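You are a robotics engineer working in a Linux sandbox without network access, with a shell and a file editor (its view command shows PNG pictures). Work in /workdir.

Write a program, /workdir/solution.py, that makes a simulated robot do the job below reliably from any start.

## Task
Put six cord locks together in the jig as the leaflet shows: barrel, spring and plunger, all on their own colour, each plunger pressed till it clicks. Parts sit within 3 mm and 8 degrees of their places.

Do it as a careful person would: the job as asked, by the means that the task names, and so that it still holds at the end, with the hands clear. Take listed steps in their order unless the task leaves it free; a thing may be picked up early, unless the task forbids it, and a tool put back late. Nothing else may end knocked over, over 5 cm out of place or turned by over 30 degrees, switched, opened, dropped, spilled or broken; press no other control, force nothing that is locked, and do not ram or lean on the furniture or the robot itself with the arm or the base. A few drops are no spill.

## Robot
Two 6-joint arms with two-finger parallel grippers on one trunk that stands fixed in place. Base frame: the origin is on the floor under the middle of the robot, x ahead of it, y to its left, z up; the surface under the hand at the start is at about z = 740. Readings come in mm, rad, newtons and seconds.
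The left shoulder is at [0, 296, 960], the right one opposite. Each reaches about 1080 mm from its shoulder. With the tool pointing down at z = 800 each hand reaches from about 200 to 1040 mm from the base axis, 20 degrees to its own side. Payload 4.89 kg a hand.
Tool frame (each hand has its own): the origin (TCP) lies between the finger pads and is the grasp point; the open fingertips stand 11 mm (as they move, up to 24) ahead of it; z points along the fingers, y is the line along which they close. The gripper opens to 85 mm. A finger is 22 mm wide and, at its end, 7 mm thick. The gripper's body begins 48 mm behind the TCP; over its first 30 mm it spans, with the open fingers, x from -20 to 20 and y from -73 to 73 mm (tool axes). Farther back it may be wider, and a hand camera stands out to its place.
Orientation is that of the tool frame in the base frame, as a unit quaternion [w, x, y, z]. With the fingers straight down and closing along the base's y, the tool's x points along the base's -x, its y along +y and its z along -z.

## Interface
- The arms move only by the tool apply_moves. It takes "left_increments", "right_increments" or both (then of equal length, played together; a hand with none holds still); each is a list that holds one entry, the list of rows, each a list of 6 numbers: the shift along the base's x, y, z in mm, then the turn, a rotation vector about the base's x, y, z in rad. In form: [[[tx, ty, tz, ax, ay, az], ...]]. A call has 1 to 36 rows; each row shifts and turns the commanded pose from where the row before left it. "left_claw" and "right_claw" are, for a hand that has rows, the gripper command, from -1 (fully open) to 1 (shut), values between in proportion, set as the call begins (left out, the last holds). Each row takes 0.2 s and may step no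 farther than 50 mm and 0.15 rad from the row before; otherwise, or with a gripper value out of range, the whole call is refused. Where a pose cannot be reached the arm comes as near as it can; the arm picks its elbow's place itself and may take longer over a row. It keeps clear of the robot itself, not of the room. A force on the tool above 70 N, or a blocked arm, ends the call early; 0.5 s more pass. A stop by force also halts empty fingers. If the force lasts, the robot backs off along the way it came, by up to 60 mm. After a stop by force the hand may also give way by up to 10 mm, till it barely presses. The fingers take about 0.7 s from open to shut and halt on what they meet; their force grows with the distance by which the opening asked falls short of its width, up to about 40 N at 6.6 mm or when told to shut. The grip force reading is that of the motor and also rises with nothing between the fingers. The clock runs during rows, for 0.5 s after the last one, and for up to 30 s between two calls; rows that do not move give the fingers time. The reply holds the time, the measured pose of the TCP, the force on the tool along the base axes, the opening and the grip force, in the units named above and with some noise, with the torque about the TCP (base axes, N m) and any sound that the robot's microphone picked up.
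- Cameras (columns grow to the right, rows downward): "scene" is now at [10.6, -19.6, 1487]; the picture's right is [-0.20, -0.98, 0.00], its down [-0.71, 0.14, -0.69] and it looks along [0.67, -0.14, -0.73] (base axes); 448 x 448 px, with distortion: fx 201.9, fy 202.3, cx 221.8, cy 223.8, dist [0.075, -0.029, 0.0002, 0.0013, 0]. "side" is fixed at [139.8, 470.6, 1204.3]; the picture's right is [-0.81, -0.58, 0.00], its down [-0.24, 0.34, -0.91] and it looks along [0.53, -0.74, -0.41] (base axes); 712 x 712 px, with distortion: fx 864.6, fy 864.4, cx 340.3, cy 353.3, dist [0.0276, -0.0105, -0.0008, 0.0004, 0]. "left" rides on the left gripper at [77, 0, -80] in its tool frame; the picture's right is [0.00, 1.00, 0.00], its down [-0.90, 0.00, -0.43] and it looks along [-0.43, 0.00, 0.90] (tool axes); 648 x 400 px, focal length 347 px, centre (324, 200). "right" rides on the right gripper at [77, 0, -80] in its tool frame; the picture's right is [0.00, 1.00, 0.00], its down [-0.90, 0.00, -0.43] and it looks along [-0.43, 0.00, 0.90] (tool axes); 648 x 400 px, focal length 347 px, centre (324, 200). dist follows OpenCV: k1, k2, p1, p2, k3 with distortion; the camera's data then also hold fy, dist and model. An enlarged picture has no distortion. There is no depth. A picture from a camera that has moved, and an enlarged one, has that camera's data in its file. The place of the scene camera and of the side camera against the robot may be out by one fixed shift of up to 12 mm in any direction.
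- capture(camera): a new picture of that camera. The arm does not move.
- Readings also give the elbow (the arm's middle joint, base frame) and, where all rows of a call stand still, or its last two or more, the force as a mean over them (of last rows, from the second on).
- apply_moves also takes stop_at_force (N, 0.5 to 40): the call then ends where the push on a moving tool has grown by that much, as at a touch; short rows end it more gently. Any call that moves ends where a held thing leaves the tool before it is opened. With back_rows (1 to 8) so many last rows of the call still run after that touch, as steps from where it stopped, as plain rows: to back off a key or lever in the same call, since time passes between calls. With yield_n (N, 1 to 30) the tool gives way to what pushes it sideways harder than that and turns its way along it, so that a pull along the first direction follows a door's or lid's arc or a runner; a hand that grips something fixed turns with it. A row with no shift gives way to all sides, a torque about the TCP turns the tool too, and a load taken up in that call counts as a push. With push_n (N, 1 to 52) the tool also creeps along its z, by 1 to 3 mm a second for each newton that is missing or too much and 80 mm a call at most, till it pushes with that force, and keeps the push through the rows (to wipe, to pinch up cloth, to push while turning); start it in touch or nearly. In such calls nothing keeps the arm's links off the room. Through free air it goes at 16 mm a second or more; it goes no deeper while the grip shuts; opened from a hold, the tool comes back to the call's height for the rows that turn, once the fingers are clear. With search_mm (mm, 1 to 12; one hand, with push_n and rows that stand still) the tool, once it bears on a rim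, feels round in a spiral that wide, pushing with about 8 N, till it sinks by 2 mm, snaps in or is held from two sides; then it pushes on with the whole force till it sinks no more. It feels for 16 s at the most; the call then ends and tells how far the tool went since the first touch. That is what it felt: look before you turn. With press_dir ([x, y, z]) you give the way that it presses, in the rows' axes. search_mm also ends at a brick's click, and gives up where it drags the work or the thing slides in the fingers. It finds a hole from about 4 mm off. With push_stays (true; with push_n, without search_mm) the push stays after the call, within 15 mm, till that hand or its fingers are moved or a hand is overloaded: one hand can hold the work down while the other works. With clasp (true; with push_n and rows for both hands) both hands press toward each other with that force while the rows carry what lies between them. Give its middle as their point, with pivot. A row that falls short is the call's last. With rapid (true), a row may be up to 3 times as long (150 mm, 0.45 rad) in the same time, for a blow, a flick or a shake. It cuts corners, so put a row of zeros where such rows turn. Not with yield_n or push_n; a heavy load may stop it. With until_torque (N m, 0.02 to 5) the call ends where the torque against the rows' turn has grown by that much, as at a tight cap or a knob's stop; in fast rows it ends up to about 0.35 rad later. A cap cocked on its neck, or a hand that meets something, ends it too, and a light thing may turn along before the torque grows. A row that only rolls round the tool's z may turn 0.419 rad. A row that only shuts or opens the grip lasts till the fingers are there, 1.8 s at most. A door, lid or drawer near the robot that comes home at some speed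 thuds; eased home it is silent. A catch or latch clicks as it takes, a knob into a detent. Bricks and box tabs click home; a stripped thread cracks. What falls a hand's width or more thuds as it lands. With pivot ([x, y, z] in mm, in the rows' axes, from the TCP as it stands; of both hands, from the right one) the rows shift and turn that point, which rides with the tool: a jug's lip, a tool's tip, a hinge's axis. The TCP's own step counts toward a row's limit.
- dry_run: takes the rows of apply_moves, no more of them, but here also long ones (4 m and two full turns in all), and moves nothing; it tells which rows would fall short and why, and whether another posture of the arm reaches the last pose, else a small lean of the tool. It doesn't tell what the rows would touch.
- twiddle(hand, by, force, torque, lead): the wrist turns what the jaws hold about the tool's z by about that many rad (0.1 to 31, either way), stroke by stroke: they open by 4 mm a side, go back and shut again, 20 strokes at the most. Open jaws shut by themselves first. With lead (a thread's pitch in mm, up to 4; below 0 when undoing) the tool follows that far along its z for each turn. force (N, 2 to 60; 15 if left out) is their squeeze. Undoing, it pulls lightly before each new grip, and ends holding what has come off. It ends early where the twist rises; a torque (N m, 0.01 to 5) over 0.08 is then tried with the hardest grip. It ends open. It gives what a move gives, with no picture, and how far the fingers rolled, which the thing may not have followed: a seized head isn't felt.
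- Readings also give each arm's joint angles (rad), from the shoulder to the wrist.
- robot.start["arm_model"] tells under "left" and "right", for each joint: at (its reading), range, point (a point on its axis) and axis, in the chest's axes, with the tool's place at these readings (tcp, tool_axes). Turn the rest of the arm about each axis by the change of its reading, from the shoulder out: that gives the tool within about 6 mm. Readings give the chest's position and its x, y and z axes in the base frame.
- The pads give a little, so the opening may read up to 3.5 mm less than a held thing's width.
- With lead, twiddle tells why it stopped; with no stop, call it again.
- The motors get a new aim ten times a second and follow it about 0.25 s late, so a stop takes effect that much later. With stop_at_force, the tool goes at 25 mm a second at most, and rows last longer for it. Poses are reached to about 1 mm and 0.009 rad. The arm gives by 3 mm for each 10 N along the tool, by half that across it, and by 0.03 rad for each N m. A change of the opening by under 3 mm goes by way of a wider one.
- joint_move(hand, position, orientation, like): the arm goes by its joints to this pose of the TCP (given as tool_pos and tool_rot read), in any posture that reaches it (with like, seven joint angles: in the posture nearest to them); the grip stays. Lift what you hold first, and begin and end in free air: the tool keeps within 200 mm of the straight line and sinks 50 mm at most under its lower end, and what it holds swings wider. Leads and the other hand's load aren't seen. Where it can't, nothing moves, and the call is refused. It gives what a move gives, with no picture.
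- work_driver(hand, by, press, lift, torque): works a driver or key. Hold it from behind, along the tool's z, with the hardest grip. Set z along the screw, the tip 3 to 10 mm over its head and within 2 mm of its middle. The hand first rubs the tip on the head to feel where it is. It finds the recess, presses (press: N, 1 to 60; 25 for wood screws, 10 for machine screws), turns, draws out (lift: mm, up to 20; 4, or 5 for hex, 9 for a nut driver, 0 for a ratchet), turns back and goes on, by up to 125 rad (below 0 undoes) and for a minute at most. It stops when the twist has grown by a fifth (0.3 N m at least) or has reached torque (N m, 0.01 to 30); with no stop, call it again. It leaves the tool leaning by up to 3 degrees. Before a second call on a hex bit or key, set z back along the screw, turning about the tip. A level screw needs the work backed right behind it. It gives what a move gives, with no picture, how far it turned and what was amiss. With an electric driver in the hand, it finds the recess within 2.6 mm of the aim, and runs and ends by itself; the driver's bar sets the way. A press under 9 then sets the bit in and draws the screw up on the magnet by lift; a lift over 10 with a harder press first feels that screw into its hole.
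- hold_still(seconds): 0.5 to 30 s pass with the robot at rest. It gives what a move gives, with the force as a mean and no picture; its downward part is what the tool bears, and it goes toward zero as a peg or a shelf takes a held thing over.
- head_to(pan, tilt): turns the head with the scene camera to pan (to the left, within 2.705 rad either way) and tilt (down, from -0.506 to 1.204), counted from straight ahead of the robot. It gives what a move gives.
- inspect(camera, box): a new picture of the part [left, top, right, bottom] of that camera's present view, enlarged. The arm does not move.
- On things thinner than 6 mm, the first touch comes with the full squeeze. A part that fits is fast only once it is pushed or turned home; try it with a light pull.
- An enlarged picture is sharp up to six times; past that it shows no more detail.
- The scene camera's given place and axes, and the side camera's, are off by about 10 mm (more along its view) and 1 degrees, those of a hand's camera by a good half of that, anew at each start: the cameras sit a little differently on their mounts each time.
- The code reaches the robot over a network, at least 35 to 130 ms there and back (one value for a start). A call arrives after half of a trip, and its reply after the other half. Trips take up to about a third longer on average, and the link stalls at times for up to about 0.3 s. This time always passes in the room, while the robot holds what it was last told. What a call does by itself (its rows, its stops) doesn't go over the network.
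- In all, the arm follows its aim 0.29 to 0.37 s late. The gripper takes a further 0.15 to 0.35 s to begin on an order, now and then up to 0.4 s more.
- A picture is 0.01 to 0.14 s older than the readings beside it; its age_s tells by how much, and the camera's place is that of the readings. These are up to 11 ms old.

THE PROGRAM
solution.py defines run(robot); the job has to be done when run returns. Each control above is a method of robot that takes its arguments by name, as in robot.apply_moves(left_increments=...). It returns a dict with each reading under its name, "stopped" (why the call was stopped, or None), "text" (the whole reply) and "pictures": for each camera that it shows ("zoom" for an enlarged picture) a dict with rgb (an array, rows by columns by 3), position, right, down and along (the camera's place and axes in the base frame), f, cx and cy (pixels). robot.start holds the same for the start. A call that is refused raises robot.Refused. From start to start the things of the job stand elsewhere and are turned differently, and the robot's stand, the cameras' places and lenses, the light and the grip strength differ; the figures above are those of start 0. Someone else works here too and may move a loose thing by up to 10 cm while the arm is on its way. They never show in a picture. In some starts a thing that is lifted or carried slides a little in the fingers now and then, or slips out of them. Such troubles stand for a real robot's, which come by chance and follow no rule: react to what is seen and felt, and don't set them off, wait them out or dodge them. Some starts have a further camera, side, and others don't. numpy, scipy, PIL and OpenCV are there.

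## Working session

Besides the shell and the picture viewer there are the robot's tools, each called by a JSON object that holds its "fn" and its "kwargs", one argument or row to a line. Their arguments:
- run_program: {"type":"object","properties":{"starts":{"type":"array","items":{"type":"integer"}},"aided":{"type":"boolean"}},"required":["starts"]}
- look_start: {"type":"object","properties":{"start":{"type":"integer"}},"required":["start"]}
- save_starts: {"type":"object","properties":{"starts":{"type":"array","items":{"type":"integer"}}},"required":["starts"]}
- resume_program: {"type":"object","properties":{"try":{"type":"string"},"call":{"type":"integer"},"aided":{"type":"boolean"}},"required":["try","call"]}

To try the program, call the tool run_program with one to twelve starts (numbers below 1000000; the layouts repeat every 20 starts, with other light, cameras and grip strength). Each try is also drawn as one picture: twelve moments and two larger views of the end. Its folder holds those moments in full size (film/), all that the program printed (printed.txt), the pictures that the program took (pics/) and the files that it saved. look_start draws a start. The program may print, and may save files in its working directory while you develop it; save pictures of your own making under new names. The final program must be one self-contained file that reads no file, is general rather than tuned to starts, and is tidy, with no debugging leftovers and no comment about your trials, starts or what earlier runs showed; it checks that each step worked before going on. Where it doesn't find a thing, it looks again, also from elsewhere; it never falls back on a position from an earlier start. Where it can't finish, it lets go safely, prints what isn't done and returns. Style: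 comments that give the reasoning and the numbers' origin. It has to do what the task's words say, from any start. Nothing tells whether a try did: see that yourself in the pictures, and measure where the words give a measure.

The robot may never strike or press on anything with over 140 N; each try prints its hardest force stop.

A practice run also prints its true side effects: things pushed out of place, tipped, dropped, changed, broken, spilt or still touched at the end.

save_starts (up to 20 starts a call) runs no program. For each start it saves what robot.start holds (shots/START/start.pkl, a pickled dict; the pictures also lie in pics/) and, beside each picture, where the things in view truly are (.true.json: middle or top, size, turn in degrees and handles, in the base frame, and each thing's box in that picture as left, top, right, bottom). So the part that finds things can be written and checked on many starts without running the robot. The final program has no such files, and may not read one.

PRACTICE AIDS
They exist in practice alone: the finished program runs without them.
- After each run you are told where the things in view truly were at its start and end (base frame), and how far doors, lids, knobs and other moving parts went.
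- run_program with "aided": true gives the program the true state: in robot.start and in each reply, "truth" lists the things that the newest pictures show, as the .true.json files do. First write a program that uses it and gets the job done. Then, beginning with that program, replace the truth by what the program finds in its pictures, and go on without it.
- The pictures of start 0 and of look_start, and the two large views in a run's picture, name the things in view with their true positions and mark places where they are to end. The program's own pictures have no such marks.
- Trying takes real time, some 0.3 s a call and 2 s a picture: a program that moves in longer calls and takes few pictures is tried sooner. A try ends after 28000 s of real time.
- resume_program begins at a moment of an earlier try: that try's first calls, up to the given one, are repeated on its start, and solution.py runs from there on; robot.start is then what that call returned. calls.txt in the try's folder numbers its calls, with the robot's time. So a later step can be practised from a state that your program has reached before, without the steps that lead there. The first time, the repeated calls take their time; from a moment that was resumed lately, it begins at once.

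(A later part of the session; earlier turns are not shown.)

```bash
cd /workdir && cat src/50_bench.py src/60_plan.py
```

```text
# ------------------------------------------------------------------------------- the map of the bench

CELL = 2.0
MAP_X, MAP_Y = (-380, 236), (-540, 500)  # the hand's range round the jig, in the jig's frame
CLUTTER_TOP = 15.0  # no tray's rim is higher
BLOCK = (34, 66, 14)  # half sizes and height of the wooden block with six holes
TABS = (14, 93, 6)  # the same for the tabs and screws that hold the jig down


def block_pattern(x, y):
    """The wooden block is told from the table only by its holes: d 10, at pitches of 34 and 44."""
    hole = np.hypot(abs(x) - 17, y - 44 * np.clip(np.round(y / 44), -1, 1)) < 5
    return np.where((abs(x) < 30) & (abs(y) < 60), ~hole, np.nan)


def tints(picture):
    return picture.shades[..., ::2] - picture.shades[..., 1:2]


def mean_view(pictures, images, points):
    """The mean of what the pictures' images show at a 2-D array of points; NaN if none sees it."""
    seen = np.array([picture.sample(image, points) for picture, image in zip(pictures, images)])
    count = np.isfinite(seen).sum(0)
    return np.where(count > 0, np.nansum(seen, 0) / np.maximum(count, 1), np.nan).astype(np.float32)


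def distance_map(mask):
    """The distance from each cell to a mask, in mm; below zero inside it."""
    return CELL * np.where(mask, 0.5 - distance_transform_edt(mask), distance_transform_edt(~mask) - 0.5)


def opened(mask, diameter):
    """A mask of cells without the bits that are narrower than `diameter` mm."""
    return cv2.morphologyEx(mask.astype(np.uint8), cv2.MORPH_OPEN, disc(diameter / CELL)) > 0


class Bench:
    """Where the parts are, and what else the hand has to keep clear of."""

    def __init__(self, jig, overviews):
        self.jig, self.height, self.overviews = jig, jig[2, 3], overviews
        self.loose, self.seated = [], []
        beside = to_world(jig, rectangle_edges((70, 110), 4, 0)[0])[None]
        self.wood = np.nanmedian(mean_view(overviews, map(tints, overviews), beside)[0], 0)
        self.boxes = [(jig, (*JIG_HALF, JIG_TOP)), (jig, TABS)]
        x, y, _ = abs(to_local(jig, self.grid(0))).transpose(2, 0, 1)
        self.usual = dict.fromkeys(COLOURS + ("steel",), (x < 12) & (y < JIG_HALF[1]))  # the labels and their print
        self.map_table([])
        self.clutter = np.full(self.table.shape, 100.0)

    def add(self, part):
        """Note a loose part, if one was found. It replaces whatever was thought to be in its place."""
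        if part is not None:
            self.loose = [other for other in self.loose if other.gap(part) > -2] + [part]
        return part is not None

    def grid(self, z):
        return level_grid(self.jig, MAP_X, MAP_Y, z, CELL)

    def read(self, field, points):
        cells = (to_local(self.jig, points)[..., :2] - (MAP_X[0], MAP_Y[0])) / CELL
        return map_coordinates(field, np.moveaxis(cells, -1, 0), order=1, mode="nearest")

    def wood_share(self, pictures, z):
        """For each cell at a height, the share of the views that see bare wood through it."""
        images = []
        for picture in pictures:
            redder, bluer = abs(tints(picture) - self.wood).transpose(2, 0, 1)
            images.append((bluer < 0.17) & ((redder < 0.12) | (picture.rgb[..., 0] > 245)))  # red clips in sunlight
        return mean_view(pictures, images, self.grid(z))

    def map_table(self, pictures):
        """Find the table top. Where it ends, behind the jig or to its right, something tall may stand."""
        wood = ~opened(~opened(self.wood_share(self.overviews + pictures, 0) > 0.2, 10), 32)  # parts leave no bays
        x, y = np.arange(*MAP_X, CELL), np.arange(*MAP_Y, CELL)
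        far = np.max(np.where(wood, x[:, None], -np.inf), 0)
        # The leaflet stands askew by up to 35 mm; wood that ends much nearer only ends at a tray.
        far = np.clip(far, np.median(far[abs(y) < 150]) - 35, x[-2])
        right = np.median(y[wood.argmax(1)][abs(x) < 100])
        low = (x[:, None] <= far) & (y >= right)
        self.table = low & np.maximum.accumulate(wood, 0)
        self.tall = distance_map(~low)
        # The leaflet leans back by 68 mm for each 100 of height; bottles and boxes stand beyond 215.
        self.taller = distance_map((x[:, None] > np.clip(215, far, far + 60)) | (y < right))

    def leeway(self, points):
        """How near some points come to the wall, the leaflet or what stands beside it."""
        height = np.clip((points[:, 2] - self.height) / 100, 0, 1)
        return np.min((1 - height) * self.read(self.tall, points) + height * self.read(self.taller, points))

    def map_clutter(self, pictures):
        """Find the trays' rims, the block and whatever else is neither wood nor a known part."""
        for picture, part in product(pictures, self.loose):
            picture.hide(to_world(part.pose, part.shape.points), 2)
        self.usual = {colour: cv2.dilate(self.votes(pictures, colour), disc(3)) for colour in self.usual}
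        del self.boxes[2:]
        wood = self.wood_share(pictures, 10)
        self.bare = distance_map(~(wood >= 0.3) | ~self.table)
        other = (wood < 0.3) & self.table & (self.box_distance(self.grid(0)) > 5)
        self.clutter = distance_map(opened(other, 6) & (self.bare > -16))  # farther in lies a tray's floor
        details = [picture.shades[..., 0] - blurred(picture.shades[..., 0], 10) for picture in pictures]
        score, block = match_pattern(lambda points: 100 * mean_view(pictures, details, points), block_pattern,
                                     shifted(self.jig, BLOCK[2] * UP), 260, np.arange(-90, 90, 3) * DEG, CELL)
        if score > 0.6:
            self.boxes.append((shifted(block, -BLOCK[2] * UP), BLOCK))

    def votes(self, pictures, colour):
        """For each cell, how much the views agree that something of a colour is there."""
        if colour == "steel":  # seen from 250 mm, at about 1.2 pixels a mm
            images, sigma = [2.7 * coils(picture.shades, 1.2) for picture in pictures], 2.5
        else:
            images, sigma = [likeness(picture.shades, colour) for picture in pictures], 5
        return np.max([blurred(np.nan_to_num(mean_view(pictures, images, self.grid(z))), sigma / CELL)
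                       for z in (8, 16, 24)], 0)

    def spots(self, pictures, colour):
        """Places that show something of a colour; first those where the last survey showed no such thing."""
        votes = self.votes(pictures, colour)
        news = votes - 0.6 * self.usual[colour]
        peaks = (votes > 0.4) & (news == cv2.dilate(news, disc(20 / CELL))) & self.table & (self.tall > 5)
        return self.grid(14)[peaks][np.argsort(-news[peaks])]

    def box_distance(self, points):
        distances = []
        for pose, (half_x, half_y, top) in self.boxes:
            x, y, z = np.moveaxis(to_local(pose, points), -1, 0)
            distances.append(slab_distance(slab_distance(abs(x) - half_x, abs(y) - half_y), z - top))
        return np.min(distances, 0)

    def solid_distance(self, points):
        """How far points lie outside the block and the jig, with its pockets left out."""
        local = to_local(self.jig, points)
        return np.maximum(self.box_distance(points), np.minimum(-pocket_distance(*local.T[:2]).T, local[..., 2] - POCKET_FLOOR))

    def room(self, points, but=()):
        """How near each of some points comes to the jig, the clutter or a part, leaving out some parts."""
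        distances = [self.solid_distance(points),
                     slab_distance(self.read(self.clutter, points), points[:, 2] - self.height - CLUTTER_TOP)]
        low, high = points.min(0) - 30, points.max(0) + 30
        distances += [part.distance(points) for part in self.loose + self.seated
                      if part not in but and np.all((low < part.middle) & (part.middle < high))]
        return np.min(distances, 0)
# ----------------------------------------------------------------------------- paths, views and grasps

HEADROOM = 62.0  # over the table; a finished lock, the highest thing on it, measures 57
CARRY = HEADROOM + 26  # a held barrel hangs 21 mm below the fingertips
LEANS = (0, 15, -15, 25, -25, 35, -35, 45, -45, 55, -55)  # degrees


@dataclass
class Grasp:
    part: Part
    hold: np.ndarray  # the tool's pose in the part's frame
    width: float
    opening: float
    goal: np.ndarray  # the pose that the part is to be brought to
    cost: float = 0.0


def pinches(part):
    """Ways to shut the fingers on a part: (line, width, points of contact 0.5 mm apart, cost)."""
    shape, axis = part.shape, part.pose[:3, 2]
    ways = []
    for (length, width, bottom, top, _), turn in product(shape.slabs, range(0, 360, 15 if shape is SPRING else 90)):
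        line = (part.pose @ attitude(turn, 0))[:3, 1]
        # Flat sides turn a part true to the fingers, so they are better than round ends.
        round_ends = turn % 180 > 0 and length > width
        ways.append((line, length if round_ends else width, np.arange(bottom + 1, top - 0.9, 0.5)[:, None] * axis,
                     0.8 * round_ends))
    if abs(axis[2]) < 0.5:
        across = within(shape.slabs[0][1] / 2 - 1, 0.5)[:, None] * unit(np.cross(axis, UP))
        ways += [(side * axis, 2 * shape.top, across, 0.8) for side in (-1, 1)]
    return [way for way in ways if abs(way[0][2]) < 0.4]


def tip_height(tools, widths):
    """The height of the lowest corner of the open fingertips, for many tool poses."""
    x, y, z, height = tools[:, 2].T
    return height + tip_depth(20) * z - 11 * abs(x) - (widths / 2 + 11) * abs(y)


def holds_on(part, leans):
    """Ways to hold a part, leaning sideways or not: the tool's poses, the widths gripped, and costs."""
    points = to_world(part.pose, part.shape.points) - part.middle
    aside, rise, _ = lattice(within(21, 1.5), np.arange(*np.percentile(points[:, 2], (0, 100)), 1.5), 0).T
    found = []
    for (line, width, contact, cost), lean in product(pinches(part), leans):
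        level = unit(np.cross(line, UP))
        upward = np.cross(level, line)
        tool = pose_of(turn=lean * DEG * line)
        tool[:3, :3] = tool[:3, :3] @ np.c_[-level, line, -upward]
        tool[:3, 3] = -tip_depth(width) * tool[:3, 2]
        tips = np.outer(aside, level) + np.outer(rise - tip_height(tool[None], width), upward / upward[2])
        x, _, z = np.moveaxis((contact - tips[:, None]) @ tool[:3, :3], -1, 0)
        shares = np.clip(np.minimum(11 - abs(x), -z) / 4, 0, 1)  # contact counts fully 4 mm inside the pads
        firm = shares.sum(1) / 2
        off_centre = (abs(np.sum(shares * x, 1)) + abs(shares @ contact @ level)) / np.maximum(2 * firm, 1)
        costs = (cost + np.maximum(6 - firm, 0) / 3 + off_centre / 12
                 + abs(points[:, 2].max() - rise - part.shape.grip) / 15)
        # A plunger can be held by its stem only where the fingers stay clear of its head.
        x, _, z = np.moveaxis((points[abs(points @ line) > width / 2 + 0.5] - tips[:, None]) @ tool[:3, :3], -1, 0)
        usable = (firm > 2) & ~np.any((abs(x) < 12) & (z < 1), 1)
        found += [(shifted(tool, part.middle + tip), width, cost) for tip, cost in zip(tips[usable], costs[usable])]
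    return map(np.array, zip(*found))


@cache
def viewpoints():
    """Poses that show the origin from 14 to 50 degrees off the vertical, their rays, and costs."""
    leans = [(0, 0)] + [size * DEG * np.array([np.cos(way), np.sin(way)])
                        for size in (15, 30, 45) for way in np.arange(8) * np.pi / 4]
    tools = np.array([viewing_pose(tool_pose((0, 0, 0), yaw, lean), np.zeros(3), distance, across) for
                      yaw, lean, distance, across in product(np.arange(8) * np.pi / 4, leans, (215, 280), (-170, 0, 170))])
    eyes = (tools @ CAMERA)[:, :3, 3]
    slant = np.arccos(unit(eyes)[:, 2])
    costs = abs(slant - 28 * DEG) + (np.linalg.norm(eyes, axis=1) - 215) / 60
    usable = abs(slant - 32 * DEG) < 18 * DEG
    return tools[usable], unit(eyes)[usable], costs[usable]


def resting_poses(part, tilt, places):
    """Poses, at all yaws, in which a part rests at a tilt on some places."""
    # Turned over about its own x, an upside-down part comes to lie on its flat side.
    axis = unit(np.cross(UP, part.pose[:3, 2])) if 1e-4 < part.tilt < 170 * DEG else part.pose[:3, 0]
    turned = pose_of(turn=(tilt - part.tilt) * axis) @ shifted(part.pose, -part.middle)
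    return [flat_pose(*(place - part.at(turned).foot * UP), yaw * DEG) @ turned
            for place, yaw in product(places, range(0, 360, 30))]


class Planner:
    """Chooses poses and paths that the arm reaches without touching anything."""

    def __init__(self, hand, bench):
        self.hand, self.bench = hand, bench

    def fits(self, tool, opening):
        """Whether the arm reaches a pose with its links clear of the table, the wall and the leaflet."""
        solution = self.hand.linkage.solve(tool)
        if solution is None or any(min(a[2], b[2]) - radius < self.bench.height + HEADROOM
                                   for a, b, radius in solution[1][:-1]):
            return False
        bodies = [(np.linspace(a, b, 6), radius + 10) for a, b, radius in solution[1]]
        bodies.append((to_world(tool, hand_points(round(opening))), 5))
        return all(self.bench.leeway(points) > margin for points, margin in bodies)

    def height(self, tool, opening):
        return to_world(tool, hand_points(round(opening)))[:, 2].min() - self.bench.height

    def above(self, tool, opening):
        """A pose raised to where a held part passes over everything."""
        return shifted(tool, max(CARRY - self.height(tool, opening), 0) * UP)

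    def passable(self, start, end, opening):
        return all(self.fits(pose, opening) and self.height(pose, opening) > HEADROOM
                   for pose in self.hand.linkage.path(start, end)[::-1])

    def home(self, tool):
        """The upright pose over the jig with a tool's yaw; the hand can turn freely there."""
        return tool_pose(to_world(self.bench.jig, (-20, 0, CARRY + 30)), yaw_and_lean(tool)[0])

    def reaches(self, tool, opening):
        return (self.fits(tool, opening) and self.fits(self.home(tool), opening)
                and self.passable(self.home(tool), self.above(tool, opening), opening))

    def route(self, goal):
        """Paths to a pose that the arm reaches: straight if that is clear, else by way of the jig."""
        start, direct = self.hand.pose, self.passable(self.hand.pose, goal, self.hand.opening)
        stops = [start, goal] if direct else [start, self.home(start), self.home(goal), goal]
        return [self.hand.linkage.path(a, b) for a, b in zip(stops, stops[1:])]

    def effort(self, tools):
        """A cost for leaning the tool and, much less, for turning it from where it is."""
        return 3 * np.arccos(np.clip(-tools[..., 2, 2], -1, 1)) - 0.1 * tools[..., :3, 0] @ self.hand.pose[:3, 0]

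    def viewpoint(self, point, earlier):
        """A pose that shows a point obliquely and, if the arm can, 35 degrees away from earlier views."""
        tools, rays, costs = viewpoints()
        for picture in earlier:
            apart = np.arccos(np.clip(rays @ unit(picture.eye - point), -1, 1))
            costs = costs + np.interp(apart, np.array([15, 20, 35]) * DEG, (1e3, 3, 0))
        # Whatever stands within 10 mm of the line of sight may hide something of a part there.
        there = [part for part in self.bench.loose if part.distance(point) < 3]
        clear = np.min([self.bench.room(point + length * rays, there) for length in (22, 30, 40, 52)], 0)
        costs = costs + self.effort(tools) + np.clip(10 - clear, 0, 15) / 3
        for k in np.argsort(costs)[:np.sum(costs < 100)]:
            tool = shifted(tools[k], point)
            if self.height(tool, OPEN) > HEADROOM + 5 and self.reaches(tool, OPEN):
                return tool
        return None

    def room(self, tool, width, opening, part):
        """How near the hand comes to anything but a part while it opens or shuts on it."""
        points = to_world(tool, np.vstack([hand_points(round(width)), hand_points(round(opening))]))
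        return self.bench.room(points[points[:, 2] < points[:, 2].min() + HEADROOM + 10], [part]).min()

    def grasp(self, part, goals, leans):
        """The best grasp that brings a part to one of some equally tilted poses, or None."""
        tools, widths, costs = holds_on(part, leans)
        holds = np.linalg.inv(part.pose) @ tools
        # At the goal, the part has to meet the floor before the fingers do.
        usable = tip_height(goals[0] @ holds, widths) > part.at(goals[0]).foot + 0.8
        for ends in (tools, goals[0] @ holds):
            costs = costs + self.effort(ends) / 2
            usable &= (-ends[:, 2, 2] > np.cos(62 * DEG)) & (abs(ends[:, 2, 1]) < 0.4)
            usable &= (ends @ CAMERA)[:, 2, 3] > self.bench.height + 36  # its housing reaches 25 mm lower
        best, least, hopeless = None, np.inf, set()
        for k in np.flatnonzero(usable)[np.argsort(costs[usable])]:
            tool, hold, width, way = tools[k], holds[k], widths[k], tools[k, :3, :3].tobytes()
            if costs[k] >= least or way in hopeless:
                continue
            # Wide open fingers forgive more, narrow ones fit into tighter places.
            cost, opening = min((np.interp(self.room(tool, width, width + play, part), (1.1, 1.2, 4), (1e3, 1.4, 0))
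                                 + costs[k] + (14 - play) / 20, width + play) for play in (14, 7))
            if cost < min(least, 100):
                ends = sorted(goals, key=lambda goal: -round((goal @ hold)[:3, 1] @ tool[:3, 1], 3))
                goal = next((goal for goal in (ends if self.reaches(tool, opening) else ())
                             if self.room(goal @ hold, width, width + 7, part) > 0.5
                             and self.reaches(goal @ hold, width + 7)), None)
                if goal is None:
                    hopeless.add(way)
                else:
                    best, least = Grasp(part, hold, width, opening, goal, cost), cost
        return best

    def free_places(self):
        """Up to three points on bare stretches of the table near the jig, where the hand can work."""
        bench, places = self.bench, []
        points = bench.grid(0)[::5, ::5].reshape(-1, 3)
        free = np.min([bench.read(bench.bare, points), bench.box_distance(points)]
                      + [other.distance(points + 5 * UP) for other in bench.loose], 0)
        score = np.minimum(free, 45) - np.linalg.norm(points - bench.jig[:3, 3], axis=1) / 30
        for point in points[np.argsort(-score)[:300]]:
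            if len(places) < 3 and all(np.linalg.norm(point - place) > 60 for place in places):
                if all(self.reaches(tool_pose(point + 40 * UP, yaw * DEG), 45) for yaw in (-90, 0, 90)):
                    places.append(point)
        if not places:
            raise Stuck("there is no free place on the table")
        return places

    def stand_up(self, part, places):
        """A grasp that stands a part on one of some places, or None. A spring may stand on either end."""
        tilts = (0, np.pi) if part.shape is SPRING and part.tilt > 45 * DEG else (0,)
        grasps = [self.grasp(part, resting_poses(part, tilt, places), LEANS) for tilt in tilts]
        return min(filter(None, grasps), key=lambda grasp: grasp.cost, default=None)

    def ferry(self, part):
        """A grasp that stands a part on a free place, or lays it where it can then be stood up; or None."""
        places = self.free_places()
        grasp = self.stand_up(part, places)
        for place in places:
            if grasp is None and part.tilt > 45 * DEG:
                goals = [goal for goal in resting_poses(part, 90 * DEG, [place]) if self.stand_up(part.at(goal), places)]
                grasp = self.grasp(part, goals, LEANS) if goals else None
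        return grasp

    def overhead(self, point):
        """A pose that shows a point from straight above, or None."""
        turns = [flat_pose(0, 0, 0, yaw) @ tool_pose((0, 0, 0), 0, (0, 17.3 * DEG))  # 17.3: the ray's own slant
                 for yaw in (yaw_and_lean(self.hand.pose)[0], 0, 90 * DEG, -90 * DEG)]
        tools = [viewing_pose(turned, point, 165) for turned in turns]
        return next((tool for tool in tools if self.reaches(tool, self.hand.opening)), None)
```

```bash
cd /workdir && cat src/70_job.py
```

```text
# ------------------------------------------------------------------------------------------- the job

class Missed(Exception):
    """A step did not work; the parts may no longer be where they were seen."""


@dataclass(eq=False)
class Lock:
    colour: str
    pocket: np.ndarray
    has: int = 0  # how many of its parts are in

    def part(self, shape):
        """A part as it sits in this lock."""
        return Part(shape, "steel" if shape is SPRING else self.colour, shifted(self.pocket, shape.seated * UP))

    def lacks(self):
        return [self.part(shape) for shape in STEPS[self.has:]]


def read_labels(picture, jig):
    """The six locks to be made, each of the colour of the label beside its pocket."""
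    locks = []
    for y in POCKET_COLUMNS:
        points = level_grid(jig, (-5, 5), (y - 20, y + 20), JIG_TOP, 1)
        shades = picture.sample(picture.shades, points)
        colour = max(COLOURS, key=lambda colour: np.nanmean(likeness(shades, colour)))
        locks += [Lock(colour, jig @ flat_pose(x, y, 0, 90 * DEG)) for x in POCKET_ROWS]
    if {lock.colour for lock in locks} != set(COLOURS):
        raise Stuck("the jig's labels could not be read")
    return locks


class Job:
    def __init__(self, hand):
        self.hand = hand
        self.held = None  # the part in the fingers, in the tool's frame
        self.gripped = 0.0  # the fingers' opening on it
        jig, picture = calibrate(hand, spot_jig(hand.robot))
        self.locks = read_labels(picture, jig)
        overviews = []
        for yaw in (-90, 0):
            hand.move(tool_pose(to_world(jig, 330 * UP), yaw * DEG), rest=2)
            overviews.append(hand.picture())
        self.bench = Bench(jig, overviews)
        self.planner = Planner(hand, self.bench)

    def record(self, lock, count):
        lock.has = count
        self.bench.seated = [lock.part(shape) for lock in self.locks for shape in STEPS[:lock.has]]

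    # ---- moving

    def mind_grip(self):
        before, self.gripped = self.gripped, self.hand.opening
        if self.held is not None and abs(self.gripped - before) > 2.5:
            raise Missed(f"the {self.held} has slipped")

    def follow(self, *legs, rest=0):
        arrived = self.hand.follow(*legs, rest=rest)
        self.mind_grip()
        if not arrived:
            raise Missed(f"the hand was stopped ({self.hand.reply['stopped']})")

    def rise(self):
        goal = self.planner.above(self.hand.pose, self.hand.opening)
        if goal[2, 3] - self.hand.pose[2, 3] > 5:
            self.follow(self.hand.linkage.path(self.hand.pose, goal))

    def travel(self, goal):
        self.follow(*self.planner.route(goal), rest=2)

    def lower(self, position, force=4, step=5):
        """Go to a position below, ready to stop at a touch. Gives how far above it a touch came."""
        touched = self.hand.feel(position - self.hand.pose[:3, 3], force, step)
        self.mind_grip()
        return self.hand.pose[2, 3] - position[2] if touched else 0.0

    def hover(self, position, tolerance):
        if self.lower(position) > 5:
            raise Missed("something is in the hand's way")
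        self.hand.settle(position, tolerance)
        self.mind_grip()

    # ---- looking

    def close_up(self, point, colour):
        """An enlarged picture without the seated parts that hide, or could pass for, a part at a point."""
        picture = self.hand.picture(point, 70 if colour == "steel" else 105)
        for part in self.bench.seated:
            nearer = np.linalg.norm((part.middle - picture.eye)[:2]) < np.linalg.norm((point - picture.eye)[:2])
            if part.shape is not SPRING and (nearer or part.colour == colour):
                picture.hide(to_world(part.pose, part.shape.points), 1)
        return picture

    def examine(self, spot, colour):
        """The part of a colour at a spot, from two close views or, in doubt, four; None if there is none."""
        bench, pictures, part, share = self.bench, [], None, 0.0
        while len(pictures) < 2 or len(pictures) < 4 and LIKELY < share < SURE:
            tool = self.planner.viewpoint(spot, pictures)
            if tool is None:
                break
            self.travel(tool)
            pictures.append(self.close_up(spot, colour))
            if len(pictures) % 2 == 0:
                part, share = recognise(pictures, colour, spot, bench.height)
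        if share < ENOUGH or bench.solid_distance(to_world(part.pose, part.shape.points)).min() < -3:
            return None
        # The table's height is known better than a part's; all other floors are at least 4 mm higher.
        gap = part.foot - bench.height
        return part.at(shifted(part.pose, -gap * UP)) if gap < 2 else part

    def missing(self):
        """The names of the parts that are still needed and have not been found."""
        needed = Counter(str(part) for lock in self.locks for part in lock.lacks())
        return list((needed - Counter(map(str, self.bench.loose))).elements())

    def survey(self, shift, yaw):
        """Overlapping pictures of the whole bench, from 250 mm above it."""
        pictures = []
        for lane, y in enumerate((-225, -70, 90, 255)):
            for x in (-175, -55, 65)[::-1 if lane % 2 else 1]:
                tools = (tool_pose(to_world(self.bench.jig, np.add(shift, (x * inward, y * inward, 170))), yaw)
                         for inward in (1, 0.9, 0.8, 0.7))
                tool = next((tool for tool in tools if self.planner.reaches(tool, OPEN)), None)
                if tool is not None:
                    self.travel(tool)
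                    pictures.append(self.hand.picture())
        for picture, part in product(pictures, self.bench.seated):
            picture.hide(to_world(part.pose, part.shape.points), 2)
        return pictures

    def take_stock(self):
        """Find the loose parts. While some are missing, look again from other places."""
        bench = self.bench
        self.hand.set_opening(OPEN)
        for shift, yaw in (((0, 0, 0), 0), ((-50, 60, 0), 0), ((-20, 20, 0), 90 * DEG)):
            pictures = self.survey(shift, yaw)
            bench.map_table(pictures)
            for colour in bench.usual:
                for spot in bench.spots(pictures, colour)[:20]:
                    known = any(part.colour == colour and part.distance(spot) < 3 for part in bench.loose)
                    if not known and any(name.startswith(colour) for name in self.missing()):
                        bench.add(self.examine(spot, colour))
            bench.map_clutter(pictures)
            if not self.missing():
                break

    def check(self, lock):
        """Look into a lock from above, take out what sits amiss, and note which parts are in."""
        mouth = to_world(lock.pocket, RIM * UP)
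        for _ in range(3):
            tool = self.planner.overhead(mouth)
            if tool is None:
                raise Stuck("the arm can't bring its camera over the jig")
            self.travel(tool)
            picture = self.hand.picture(mouth, 50)
            barrel = confirm(lock.part(BARREL), picture, 1.5)
            content = barrel and look_into(barrel, picture)
            if content in ("nothing", "spring"):
                return self.record(lock, 1 + (content == "spring"))
            if content and not lock.lacks():  # its plunger has clicked
                return None
            if not lock.lacks() or not self.uncover(lock) and not content:
                break
        return self.record(lock, 0)

    # ---- handling

    def pick(self, grasp):
        """Close the fingers on a part."""
        hand, part = self.hand, grasp.part
        self.bench.loose.remove(part)
        hand.set_opening(grasp.opening)
        self.travel(self.planner.above(part.pose @ grasp.hold, grasp.opening))
        part = confirm(part, self.close_up(part.middle, part.colour), 2.5)
        if part is None:
            raise Missed(f"the {grasp.part} is no longer where it was")
        tool = part.pose @ grasp.hold
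        top = to_world(part.pose, part.shape.points)[:, 2].max() - self.bench.height
        self.hover(tool[:3, 3] + (top + 5 - self.planner.height(tool, grasp.opening)) * UP, 0.9)
        if self.lower(tool[:3, 3], step=2) > 3:
            raise Missed(f"the fingers met something beside the {part}")
        hand.settle(tool[:3, 3], 0.9)
        hand.set_opening(0)
        if not -3.5 < hand.opening - grasp.width < 2:  # the pads give by up to 3.5 mm
            raise Missed(f"the {part} is not in the fingers")
        self.take(part, grasp.hold)

    def take(self, part, hold):
        """Note how a part sits in the fingers, which centre it and turn it true as they shut."""
        self.held, self.gripped = part.at(np.linalg.inv(self.hand.pose) @ part.pose), self.hand.opening
        self.held.pose[:3, :3], self.held.pose[1, 3] = hold[:3, :3].T, 0

    def carry(self, goal):
        """Bring the held part over a pose. Gives the position of the tool with the part in that pose."""
        tool = goal @ np.linalg.inv(self.held.pose)
        self.rise()
        self.travel(self.planner.above(tool, self.hand.opening))
        return tool[:3, 3]

    def let_go(self):
        self.held = None
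        self.hand.set_opening(self.hand.opening + 7)
        self.rise()

    def set_down(self, goal):
        """Put the held part on the table, by feel, and see how it has come to rest."""
        position = self.carry(goal)
        if not self.lower(position + 7 * UP):
            self.lower(position - 15 * UP, force=2.5, step=1)
        spot, colour = to_world(self.hand.pose, self.held.middle), self.held.colour
        self.let_go()
        self.hand.set_opening(OPEN)
        part = self.examine(spot, colour)
        if part is None:
            raise Missed("a part is not where it was put down")
        part.parked = part.tilt < 10 * DEG
        self.bench.add(part)

    def put_back(self):
        """Put the held part on a free place, the way up that it hangs."""
        planner, opening = self.planner, self.hand.opening
        part, hold = self.held.at(self.hand.pose @ self.held.pose), np.linalg.inv(self.held.pose)
        goals = [goal for goal in resting_poses(part, part.tilt, planner.free_places())
                 if planner.reaches(goal @ hold, opening + 7)]
        if not goals:
            raise Stuck(f"the {part} can't be put back")
        self.set_down(max(goals, key=lambda goal: min(planner.room(goal @ hold, opening, opening + 7, None), 5)
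                          - planner.effort(goal @ hold)))

    def uncover(self, lock):
        """Pinch just over a barrel's rim, and put aside what sticks out of it. Tells whether anything did."""
        hand = self.hand
        hand.set_opening(38)
        tool = tool_pose(to_world(lock.pocket, (RIM + 1.5 + tip_depth(0)) * UP), yaw_of(lock.pocket))
        self.travel(self.planner.above(tool, hand.opening))
        self.lower(tool[:3, 3], step=2)
        hand.set_opening(0)
        if hand.opening < 4:
            self.jog(tool[:3, 3] - 12 * UP)
            return False
        part = lock.part(PLUNGER if hand.opening > 13 else SPRING)
        self.take(part.at(shifted(lock.pocket, RIM * UP)), np.linalg.inv(lock.pocket) @ tool)
        self.put_back()
        return True

    def jog(self, position):
        """Rattle a barrel in its 10 mm deep pocket, so that a spring on the edge of its well drops in."""
        hand = self.hand
        hand.set_opening(34)
        if not self.lower(position, step=2):
            hand.set_opening(0)
            along = 1.5 * hand.pose[:3, 0]
            hand.send([np.r_[shift, 0, 0, 0] for shift in (5 * UP, along, -2 * along, 2 * along, -2 * along, along)])
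        self.let_go()

    def insert(self, shape, home):
        """Bring the held part from just over its seat into it. Tells whether it got there."""
        hand = self.hand
        if shape is SPRING:
            # The fingers don't fit into the barrel: they stop over its rim, and the spring drops.
            home = np.r_[home[:2], self.bench.height + RIM + 1.5 + tip_depth(shape.width)]
            if self.lower(home, step=1) > 2:
                return False
            hand.settle(home, 0.45)
            return True
        # The arm gives by 3 mm for each 10 N, so the aim lies beyond the seat. A plunger clicks at 5 N.
        hand.heard = ""
        for force in (10, 20):
            short = self.lower(home - 9 * UP, force, step=1) - 9
            if "snap" in hand.heard if shape is PLUNGER else short < 2.5:
                return True
        return False

    def fit(self, grasp, lock):
        """Put a part into its place in a lock."""
        hand, shape = self.hand, grasp.part.shape
        self.pick(grasp)
        before = hand.picture(to_world(hand.pose, self.held.middle), 60)
        home = self.carry(grasp.goal)
        edge = JIG_TOP if shape is BARREL else RIM
        over = home + (self.bench.height + edge + 5 - grasp.part.at(grasp.goal).foot) * UP
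        self.hover(over, 0.6)
        if slide(self.held, before, hand.picture(to_world(hand.pose, self.held.middle), 60)) > 1.9:
            print(f"The {grasp.part} has slid in the fingers and is taken afresh.")
            return self.put_back()
        if not self.insert(shape, home):
            raise Missed(f"the {grasp.part} does not go into its place")
        self.let_go()
        step = lock.has + 1
        self.record(lock, step)
        self.check(lock)
        if lock.has < step:
            raise Missed(f"the {grasp.part} is not in its place")

    # ---- the order of work

    def advance(self, locks):
        """Put the next part into one of some locks, or move a part so that this becomes possible."""
        bench = self.bench
        nearest = sorted(bench.loose, key=lambda part: np.linalg.norm(part.middle - bench.jig[:3, 3]))
        wanted, hindering = [], []
        for lock in locks:
            place = lock.lacks()[0]
            parts = [part for part in nearest if str(part) == str(place)]
            wanted += parts
            hindering += [part for part in nearest if part.gap(lock.part(BARREL)) < 12]
            if any(part.gap(lock.part(BARREL)) < 2 for part in hindering):
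                continue
            if place.shape is SPRING:
                goals = [shifted(lock.pocket, (RIM + 4) * UP) @ attitude(yaw, 0) for yaw in range(0, 360, 15)]
            else:
                goals = [place.pose @ attitude(yaw, 0) for yaw in (0, 180)]
            for part in parts:
                grasp = part.tilt < 10 * DEG and self.planner.grasp(part, goals, leans=[0])
                if grasp:
                    self.fit(grasp, lock)
                    return True
        hindering += [part for part in wanted if not part.parked]
        hindering += [part for part in nearest if not part.parked and any(part.gap(other) < 40 for other in hindering)]
        for part in dict.fromkeys(hindering):
            grasp = self.planner.ferry(part)
            if grasp:
                self.pick(grasp)
                self.set_down(grasp.goal)
                return True
        return False

    def recover(self):
        """Empty the hand, then see what is in the unfinished locks and what lies about."""
        if self.held is not None and self.hand.opening > 4:
            self.put_back()
        self.let_go()
        for lock in self.locks:
            if 0 < lock.has < len(STEPS):
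                self.check(lock)
        self.take_stock()

    def work(self):
        """All barrels, then all springs, then all plungers, as the leaflet has it."""
        locks, unsure, dead_ends = self.locks, True, Counter()
        for _ in range(70):  # 18 parts, each moved up to three times, and some mishaps
            locks = [lock for lock in locks if lock.lacks()]
            if not locks:
                break
            due = [lock for lock in locks if lock.has == min(lock.has for lock in locks)]
            try:
                if unsure:
                    self.recover()
                    unsure = False
                elif not self.advance(due):
                    # Forget what was seen and look afresh, twice; then go on with the other locks.
                    dead_ends.update(due)
                    locks = [lock for lock in locks if dead_ends[lock] < 3]
                    self.bench.loose, unsure = [], True
            except Missed as mishap:
                print(f"Looking again, as {mishap}.")
                unsure = True
        for lock in self.locks:
            if not lock.lacks():
                self.check(lock)

    def withdraw(self):
        """Leave the hand empty and well above the bench."""
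        if self.held is not None:
            self.lower(np.r_[self.hand.pose[:2, 3], self.bench.height], force=3, step=2)
        self.let_go()
        self.travel(tool_pose(to_world(self.bench.jig, (-60, 0, 250)), 0))


def park_left(robot):
    """Put the left hand beside its shoulder, out of the right arm's way."""
    shift = np.array([350, 520, 1100]) - robot.start["left_tool_pos"]
    rows = int(np.linalg.norm(shift) / 35) + 1
    robot.apply_moves(left_increments=[[[*(shift / rows).tolist(), 0, 0, 0]] * rows])


def run(robot):
    try:
        park_left(robot)
        job = Job(Hand(robot))
    except (Stuck, robot.Refused) as reason:
        print(f"Nothing is done: {reason}.")
        return
    for task in (job.work, job.withdraw):
        try:
            task()
        except (Stuck, Missed, robot.Refused) as reason:
            print(f"Stopped: {reason}.")
    lacking = [f"the {part.shape.name} of a {lock.colour} lock" for lock in job.locks for part in lock.lacks()]
    print("Not done: " + ", ".join(lacking) + "." if lacking else "All six cord locks are put together.")
```

```bash
cd /workdir && cat tmp/x4.py tools/xlib.py tools/rec.py tools/build.sh tools/ed.py tmp/look.py tmp/x3.py
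```

```text
def tr(job, c):
    T = truth_near(job, c, r=16)
    return '%.1f/%.1f/%s' % (corner(job), job.hand.opening, '%d,t%d' % (T[0][0][2] - 740, T[0][2]) if T else '-')
def trial(job, lock, psi, opening, push, width, lean=45):
    hand = job.hand; c = to_world(lock.pocket, (0, 0, JIG_TOP + 3)); direction = yaw_of(lock.pocket) + psi * DEG
    tools = [t for t in (corner_tool(c, direction + d, lean) for d in (0, np.pi)) if job.planner.reaches(t, opening)]
    tool = max(tools, key=lambda t: t[:3, 0] @ hand.pose[:3, 0])
    hand.set_opening(opening - 0.3)
    job.rise(); job.travel(job.planner.above(tool, opening)); job.hover(tool[:3, 3], 0.45)
    T0 = truth_near(job, c, r=16)
    job.lower(tool[:3, 3] - 16 * UP, 8, 1); out = [tr(job, c)]
    hand.send([[0, 0, -push / 4, 0, 0, 0]] * 4 + [[0] * 6] * 2); out += [tr(job, c), 'F%.0f' % hand.force[2]]
    hand.set_opening(width); hand.send([np.zeros(6)] * 2); out += ['shut', tr(job, c), 'G%.0f' % hand.reply['right_grasp_force']]
    for _ in range(10):
        hand.send([[0, 0, 0.9, 0, 0, 0]] * 2); out.append(tr(job, c))
        if corner(job) > 19: break
    log('TRIAL', psi, opening, push, width, T0, ' '.join(out))
    if hand.opening > max(width + 1, 4) and truth_near(job, c, r=16)[0][0][2] > 755:
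        job.lower(hand.pose[:3, 3] - 14 * UP); hand.set_opening(12.6); hand.send([[0, 0, 6, 0, 0, 0]] * 2)
def _run(robot):
    park_left(robot); job = Job(Hand(robot)); hand = job.hand; job.take_stock(); _state(job); log('STATE')
    for xy in ((719, -230), (771, -230)):
        lock = lock_at(job, *xy); job.bench.loose = [p for p in job.bench.loose if p.gap(lock.part(BARREL)) > 0]
        job.rise(); hand.set_opening(OPEN); p = job.examine(to_world(lock.pocket, 14 * UP), 'steel')
        if p: log('axis', wrapped(np.arctan2(p.pose[1, 2], p.pose[0, 2]) - yaw_of(lock.pocket), np.pi) / DEG, to_local(lock.pocket, p.middle))
        for v in ((46, 11.5, 4, 8.2), (46, 10.5, 7, 7), (46, 10.5, 4, 0), (58, 11.5, 7, 8.2), (58, 11.5, 7, 0)):
            trial(job, lock, *v)
def truth_near(job, p, name='spring', r=40):
    return [(t['centre'], t['yaw'], t['tilt']) for t in job.hand.reply.get('truth', []) if name in t['name'] and np.hypot(*(np.array(t['centre']) - p)[:2]) < r]
def corner(job):
    return float(tip_height(job.hand.pose[None], 9.4)[0] - job.bench.height)
def corner_tool(point, direction, lean=45):
    """lowest corner at point; hand comes from level direction (angle), camera high"""
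    t = flat_pose(0, 0, 0, direction) @ tool_pose((0, 0, 0), 0, (0, lean * DEG))
    c = to_world(t, [(11, 0, 24.2), (-11, 0, 24.2)]); c = c[c[:, 2].argmin()]
    return shifted(t, point - c)
def restore(robot, path, call=None):
    S = _pickle.load(open(path + '/states.pkl', 'rb')); L = _pickle.load(open(path + '/log.pkl', 'rb'))
    s = _pickle.loads(S[max(k for k in S if call is None or k <= call)])
    now = robot.start; robot.start = L[0][2]; hand = Hand(robot); robot.start = now
    hand.mount_error = s['mount']; hand.balance = s['balance']; hand.send([np.zeros(6)])
    b = Bench.__new__(Bench); b.jig = s['jig']; b.height = b.jig[2, 3]; b.boxes = s['boxes']; b.wood = s['wood']; b.table = s['table']
    for n in ('tall', 'taller', 'bare', 'clutter'): setattr(b, n, s[n].astype(float))
    sh = {x.name: x for x in STEPS}; b.loose = [Part(sh[n], col, p) for n, col, p in s['loose']]
    caps = [i for i, x in enumerate(L) if x[0] == 'capture'][1:3]; b.overviews = []
    for i in caps:
        class R:
            start = L[0][2]
            def capture(s, **k): return {'pictures': {k: dict(p, rgb=cv2.imdecode(p['rgb'], 1)) for k, p in L[i][2]['pictures'].items()}}
        h = Hand(R()); h.reply = L[i - 1][2]; h.mount_error = hand.mount_error; h.balance = hand.balance; b.overviews.append(h.picture())
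    b.usual = dict.fromkeys(COLOURS + ('steel',), np.zeros(b.table.shape))
    job = Job.__new__(Job); job.hand = hand; job.bench = b; job.held = None; job.gripped = 0; job.locks = [Lock(*l) for l in s['locks']]; job.record(job.locks[0], job.locks[0].has)
    job.planner = Planner(hand, b)
    return job
def scoop(job, lock, direction, opening=14, force=8, shift=(0, 0, 0)):
    hand = job.hand; c = to_world(lock.pocket, np.add((0, 0, JIG_TOP + 4), shift))
    tool = next((t for t in (corner_tool(c, direction + d) for d in (0, np.pi)) if job.planner.reaches(t, opening)), None)
    if tool is None: print('unreachable'); return False
    hand.set_opening(opening)
    job.travel(job.planner.above(tool, opening)); job.hover(tool[:3, 3], 0.45)
    log('cam z', (tool @ CAMERA)[2, 3] - job.bench.height, 'err', hand.pose[:3, 3] - tool[:3, 3], 'open', hand.opening, truth_near(job, c))
    job.lower(tool[:3, 3] - 16 * UP, force, 1)
    print('down', corner(job), hand.pose[:2, 3] - tool[:2, 3], hand.force, truth_near(job, c))
    hand.set_opening(0); hand.send([np.zeros(6)])
    print('shut', corner(job), hand.opening, hand.force, truth_near(job, c))
    hand.picture(c, 50)
    hand.send([[0, 0, 2, 0, 0, 0]] * 8)
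    print('up', corner(job), hand.opening, hand.force, truth_near(job, c))
    return hand.opening > 4
def dive(job, lock, psi, opening, push=4, shift=(0, 0, 0), lean=45):
    hand = job.hand; c = to_world(lock.pocket, np.add((0, 0, JIG_TOP + 3), shift)); direction = yaw_of(lock.pocket) + psi * DEG
    tools = [t for t in (corner_tool(c, direction + d, lean) for d in (0, np.pi)) if job.planner.reaches(t, opening)]
    if not tools: print('unreachable', psi); return c
    tool = max(tools, key=lambda t: t[:3, 0] @ hand.pose[:3, 0])
    hand.set_opening(opening - 0.3)
    if np.linalg.norm(hand.pose[:3, 3] - tool[:3, 3]) > 30 or hand.pose[:3, 0] @ tool[:3, 0] < 0.9:
        job.rise(); job.travel(job.planner.above(tool, opening)); job.hover(tool[:3, 3], 0.45)
    else:
        hand.send([[0, 0, 8, 0, 0, 0]]); hand.move(tool); hand.settle(tool[:3, 3], 0.45)
    job.lower(tool[:3, 3] - 16 * UP, 8, 1); a = corner(job)
    hand.send([[0, 0, -push / 4, 0, 0, 0]] * 4 + [[0] * 6] * 2)
    print('dive', psi, opening, 'corner', a, corner(job), 'xy', hand.pose[:2, 3] - tool[:2, 3], 'F', hand.force, 'w', hand.opening, truth_near(job, c, r=15))
    return c
def bite(job, c, width=0):
    hand = job.hand
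    hand.set_opening(width); hand.send([np.zeros(6)])
    print(' shut', corner(job), hand.opening, hand.force, truth_near(job, c, r=15))
    hand.send([[0, 0, 2, 0, 0, 0]] * 10)
    print(' up', corner(job), hand.opening, hand.force, truth_near(job, c, r=15))
    return hand.opening > max(width + 1.5, 4)
def lock_at(job, x, y): return min(job.locks, key=lambda l: np.hypot(l.pocket[0, 3] - x, l.pocket[1, 3] - y))
import pickle as _pickle, traceback as _traceback, builtins as _b, time as _time
_out = None
_CAP = 1400
_said = [0]
_rec = None
def _fmt(v):
    if isinstance(v, (float, np.floating)): return '%.2f' % v
    if isinstance(v, np.ndarray): return '[' + ' '.join('%.1f' % x for x in v.ravel()) + ']'
    if isinstance(v, Part): return '%s %s t%.0f y%.1f' % (v, _fmt(v.middle), v.tilt / DEG, yaw_of(v.pose) / DEG)
    return str(v)
def log(*values):
    _out.write('%d ' % len(_rec.log) + ' '.join(map(_fmt, values)) + '\n'); _out.flush()
def print(*values):
    log('PRINT', *values); _said[0] += 1
    if _said[0] < 7 or str(values[0])[:3] in ('Not', 'All'): _b.print(len(_rec.log), ' '.join(map(_fmt, values))[:110])
class Recorder:
    def __init__(s, robot):
        s._r = robot; s.start = robot.start; s.Refused = robot.Refused; s.log = [('start', {}, s._pack(robot.start))]; s.calls = 0
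    def _pack(s, r):
        r = dict(r)
        if r.get('pictures'):
            r['pictures'] = {k: dict(p, rgb=cv2.imencode('.png', p['rgb'], [cv2.IMWRITE_PNG_COMPRESSION, 1])[1]) for k, p in r['pictures'].items()}
        return r
    def __getattr__(s, name):
        def call(**kw):
            if len(s.log) > _CAP: raise RuntimeError('dev cap on calls')
            try: r = getattr(s._r, name)(**kw)
            except s.Refused as e:
                s.log.append((name, kw, {'refused': str(e)})); raise
            s.log.append((name, kw, s._pack(r)))
            if r.get('stopped') and 'as was asked' not in r['stopped']: log('STOP', r['stopped'][:150])
            if r.get('heard') and r['heard'] != 'snap': log('HEARD', r['heard'])
            return r
        return call
_score = [0]
def _wrap(owner, name, after=None, before=None):
    d = globals() if owner is None else None
    f = d[name] if d else getattr(owner, name)
    def g(*a, **k):
        if before: before(*a, **k)
        r = f(*a, **k)
        if after: after(r, *a, **k)
        return r
    if d: d[name] = g
    else: setattr(owner, name, g)
def _keep(r, *a, **k): _score.append(r[0])
def _best():
    s = max(_score); _score[:] = [0]; return float(s)
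_states = {}
def _state(job, *a):
    b = job.bench
    _states[len(_rec.log)] = _pickle.dumps(dict(loose=[(p.shape.name, p.colour, p.pose) for p in b.loose], locks=[(l.colour, l.pocket, l.has) for l in job.locks],
        mount=job.hand.mount_error, balance=job.hand.balance, jig=b.jig, boxes=b.boxes, wood=b.wood, table=b.table,
        **{k: getattr(b, k).astype(np.float16) for k in ('tall', 'taller', 'bare', 'clutter')}))
_wrap(None, 'support', lambda r, *a: _score.append(r)); _wrap(None, 'recognise', lambda r, P, *a: len(P) > 2 and log('  4 views', r[0], r[1]))
_wrap(None, 'calibrate', lambda r, h, j: log('jig', r[0][:3, 3], yaw_of(r[0]) / DEG, h.mount_error[:3], h.mount_error[3:] / DEG))
_wrap(Job, 'examine', lambda r, s, spot, c: log('examine', c, spot, '->', r, _best()))
_wrap(None, 'confirm', lambda r, p, P, t: log('  confirm', p, '->', r and r.middle - p.middle, _best()))
_wrap(None, 'look_into', lambda r, *a: log('  into', r, _best()))
_wrap(Job, 'uncover', lambda r, *a: log('  uncover', r))
_wrap(None, 'slide', lambda r, *a: log('  slide', r))
_wrap(Job, 'take_stock', lambda r, s: log('stock', s.missing(), len(s.bench.loose), 'boxes', len(s.bench.boxes)))
_wrap(Job, 'advance', before=_state)
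_wrap(Job, 'pick', lambda r, s, g: log('  held', s.held.middle, s.hand.opening), lambda s, g: log('pick', g.part, 'lean', yaw_and_lean(g.part.pose @ g.hold)[1] / DEG, 'hold', g.hold[:3, 3], g.width, g.opening, 'to', g.part.at(g.goal)))
_wrap(Job, 'insert', lambda r, s, shape, home: log('  insert', r, s.hand.pose[:3, 3] - home, s.hand.force, s.hand.opening, s.hand.heard))
_run = run
def run(robot):
    global _rec, _out
    _out = open('dev.txt', 'w')
    _rec = Recorder(robot)
    try: _run(_rec)
    except Exception as e: log(_traceback.format_exc()); _b.print('CRASH', repr(e)[:150])
    finally: _pickle.dump(_rec.log, open('log.pkl', 'wb')); _pickle.dump(_states, open('states.pkl', 'wb'))
#!/bin/bash
cd /workdir
python3 - "$@" <<'P'
import sys,glob
parts=[open(f).read().strip('\n') for f in sorted(glob.glob('src/[0-9]*.py'))]
open('core.py','w').write('\n\n\n'.join(parts)+'\n')
parts+=[open(f).read().strip('\n') for f in sys.argv[1:]]
open('solution.py','w').write('\n\n\n'.join(parts)+'\n')
P
python3 -c "import solution"
def sub(f,a,b):
    s=open(f).read(); assert a in s,(f,a); open(f,'w').write(s.replace(a,b))
def cut(f,a,b,new):
    s=open(f).read(); i=s.index(a); j=s.index(b,i) if b else len(s); open(f,'w').write(s[:i]+new+s[j:])
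import sys; sys.path.insert(0,'tools')
from logs import *
L=load(sys.argv[1])
for i in range(int(sys.argv[2]),int(sys.argv[3])):
    n,a,r=L[i]
    rows=np.array(a['right_increments'][0]) if 'right_increments' in a else None
    o={k:(round(v,2) if isinstance(v,float) else v) for k,v in a.items() if k not in('right_increments',)}
    sp=[(t['centre'],t.get('turned')) for t in r.get('truth',[]) if len(sys.argv)>4 and sys.argv[4] in t['name'] and 'right_tool_pos' in r and np.linalg.norm(np.subtract(t['centre'],r['right_tool_pos'])[:2])<100 and t['centre'][2]!=758]
    print(i+1,n,'' if rows is None else (len(rows),rows.sum(0)[:3]),o,r.get('clock'),r.get('right_tool_pos'),r.get('right_force'),r.get('right_width'),r.get('right_grasp_force'),(r.get('stopped') or '')[:60],r.get('heard',''),sp)
def _pack_pic(P):
    d = dict(P.__dict__); d['rgb'] = cv2.imencode('.png', P.rgb, [cv2.IMWRITE_PNG_COMPRESSION, 1])[1]; d['hidden'] = np.packbits(P.hidden); return d
def _truth(job):
    r = job.hand.robot.capture(camera='right'); return [t for t in r.get('truth', []) if t['name'] in ('lock barrel', 'barrel spring', 'oval plunger')]
def _run(robot):
    park_left(robot); job = Job(Hand(robot)); job.take_stock(); hand, bench = job.hand, job.bench
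    rng = np.random.default_rng(int(abs(hand.mount_error[0]) * 1e5)); out = []; dropped = []
    mode = rng.integers(2) if False else int(robot.start['clock'] * 0 + rng.integers(2))
    seat = rng.integers(0, 3) if mode == 0 else 6
    log('mode', mode, seat)
    def attempt(f):
        try: return f()
        except Missed as m:
            print('missed', m); job.held = None
            try: job.let_go(); hand.set_opening(OPEN)
            except Missed: pass
    for lock in [job.locks[k] for k in rng.permutation(6)[:seat]]:
        for _ in range(2):
            if lock.has == 0: attempt(lambda: job.advance([lock]))
    pool = [p for p in bench.loose if p.tilt < 0.1]
    pick = lambda shape, n: [p for p in (pool[k] for k in rng.permutation(len(pool))) if p.shape is shape][:n]
    todo = pick(BARREL, 5) + pick(PLUNGER, 2) if mode == 0 else pick(SPRING, 4) + pick(PLUNGER, 5)
    def views(t, part, tag):
        spot = np.r_[np.array(t['centre'][:2]) + rng.uniform(-5, 5, 2), bench.height + 12]; pics = []
        hand.set_opening(OPEN)
        for _ in range(4):
            tool = job.planner.viewpoint(spot, pics)
            if tool is None: break
            job.travel(tool); pics.append(hand.picture(spot, 110))
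        out.append(dict(colour=part.colour, shape=part.shape.name, spot=spot, truth=t, all=_truth(job), pics=[_pack_pic(P) for P in pics], jig=bench.jig, seated=[(p.shape.name, p.colour, p.pose) for p in bench.seated]))
        log('dropped', part, t['centre'], t['tilt'], t['yaw'])
    def drop(part):
        g = job.planner.grasp(part, [shifted(bench.jig, 80 * UP) @ attitude(y, 0) for y in (90, -90)], [0])
        if not g: return
        job.rise(); hand.set_opening(OPEN); job.travel(tool_pose(to_world(bench.jig, (-60, 0, 260)), 0)); before = _truth(job)
        if not any(np.linalg.norm(np.subtract(t['centre'], part.middle)) < 5 for t in before):
            job.travel(job.planner.above(part.pose @ g.hold, OPEN))
            if not any(np.linalg.norm(np.subtract(t['centre'], part.middle)) < 5 for t in _truth(job)): return
        job.pick(g); job.rise()
        end = shifted(job.planner.above(g.goal @ g.hold, 20), np.r_[rng.uniform(-45, 45), rng.uniform(-80, 80), 0]); end[2, 3] = hand.pose[2, 3]
        v = rng.normal(size=2); v = np.r_[v / np.linalg.norm(v) * rng.choice([0, 10, 25]), 0]
        job.travel(shifted(end, -2 * v)); job.held = None
        hand.send([np.r_[v, 0, 0, 0]] * 4, right_claw=-1); hand.send([np.zeros(6)] * 8)
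        job.travel(tool_pose(to_world(bench.jig, (-60, 0, 260)), 0))
        new = [t for t in _truth(job) if part.shape.name in t['name'] and not any(np.linalg.norm(np.subtract(t['centre'], b['centre'])) < 4 for b in before)]
        if new: views(min(new, key=lambda t: np.linalg.norm(np.subtract(t['centre'], end[:3, 3]))), part, 'drop'); dropped.append(out[-1]['truth'])
        else: log('lost', part)
    for part in todo: attempt(lambda: drop(part))
    survey = job.survey((0, 0, 0), 0); job.travel(tool_pose(to_world(bench.jig, (-60, 0, 260)), 0))
    _pickle.dump(out, open('exam.pkl', 'wb')); _pickle.dump(dict(pics=[_pack_pic(P) for P in survey], truth=_truth(job), seated=[(p.shape.name, p.colour, p.pose) for p in bench.seated]), open('survey.pkl', 'wb'))
    _state(job)
```

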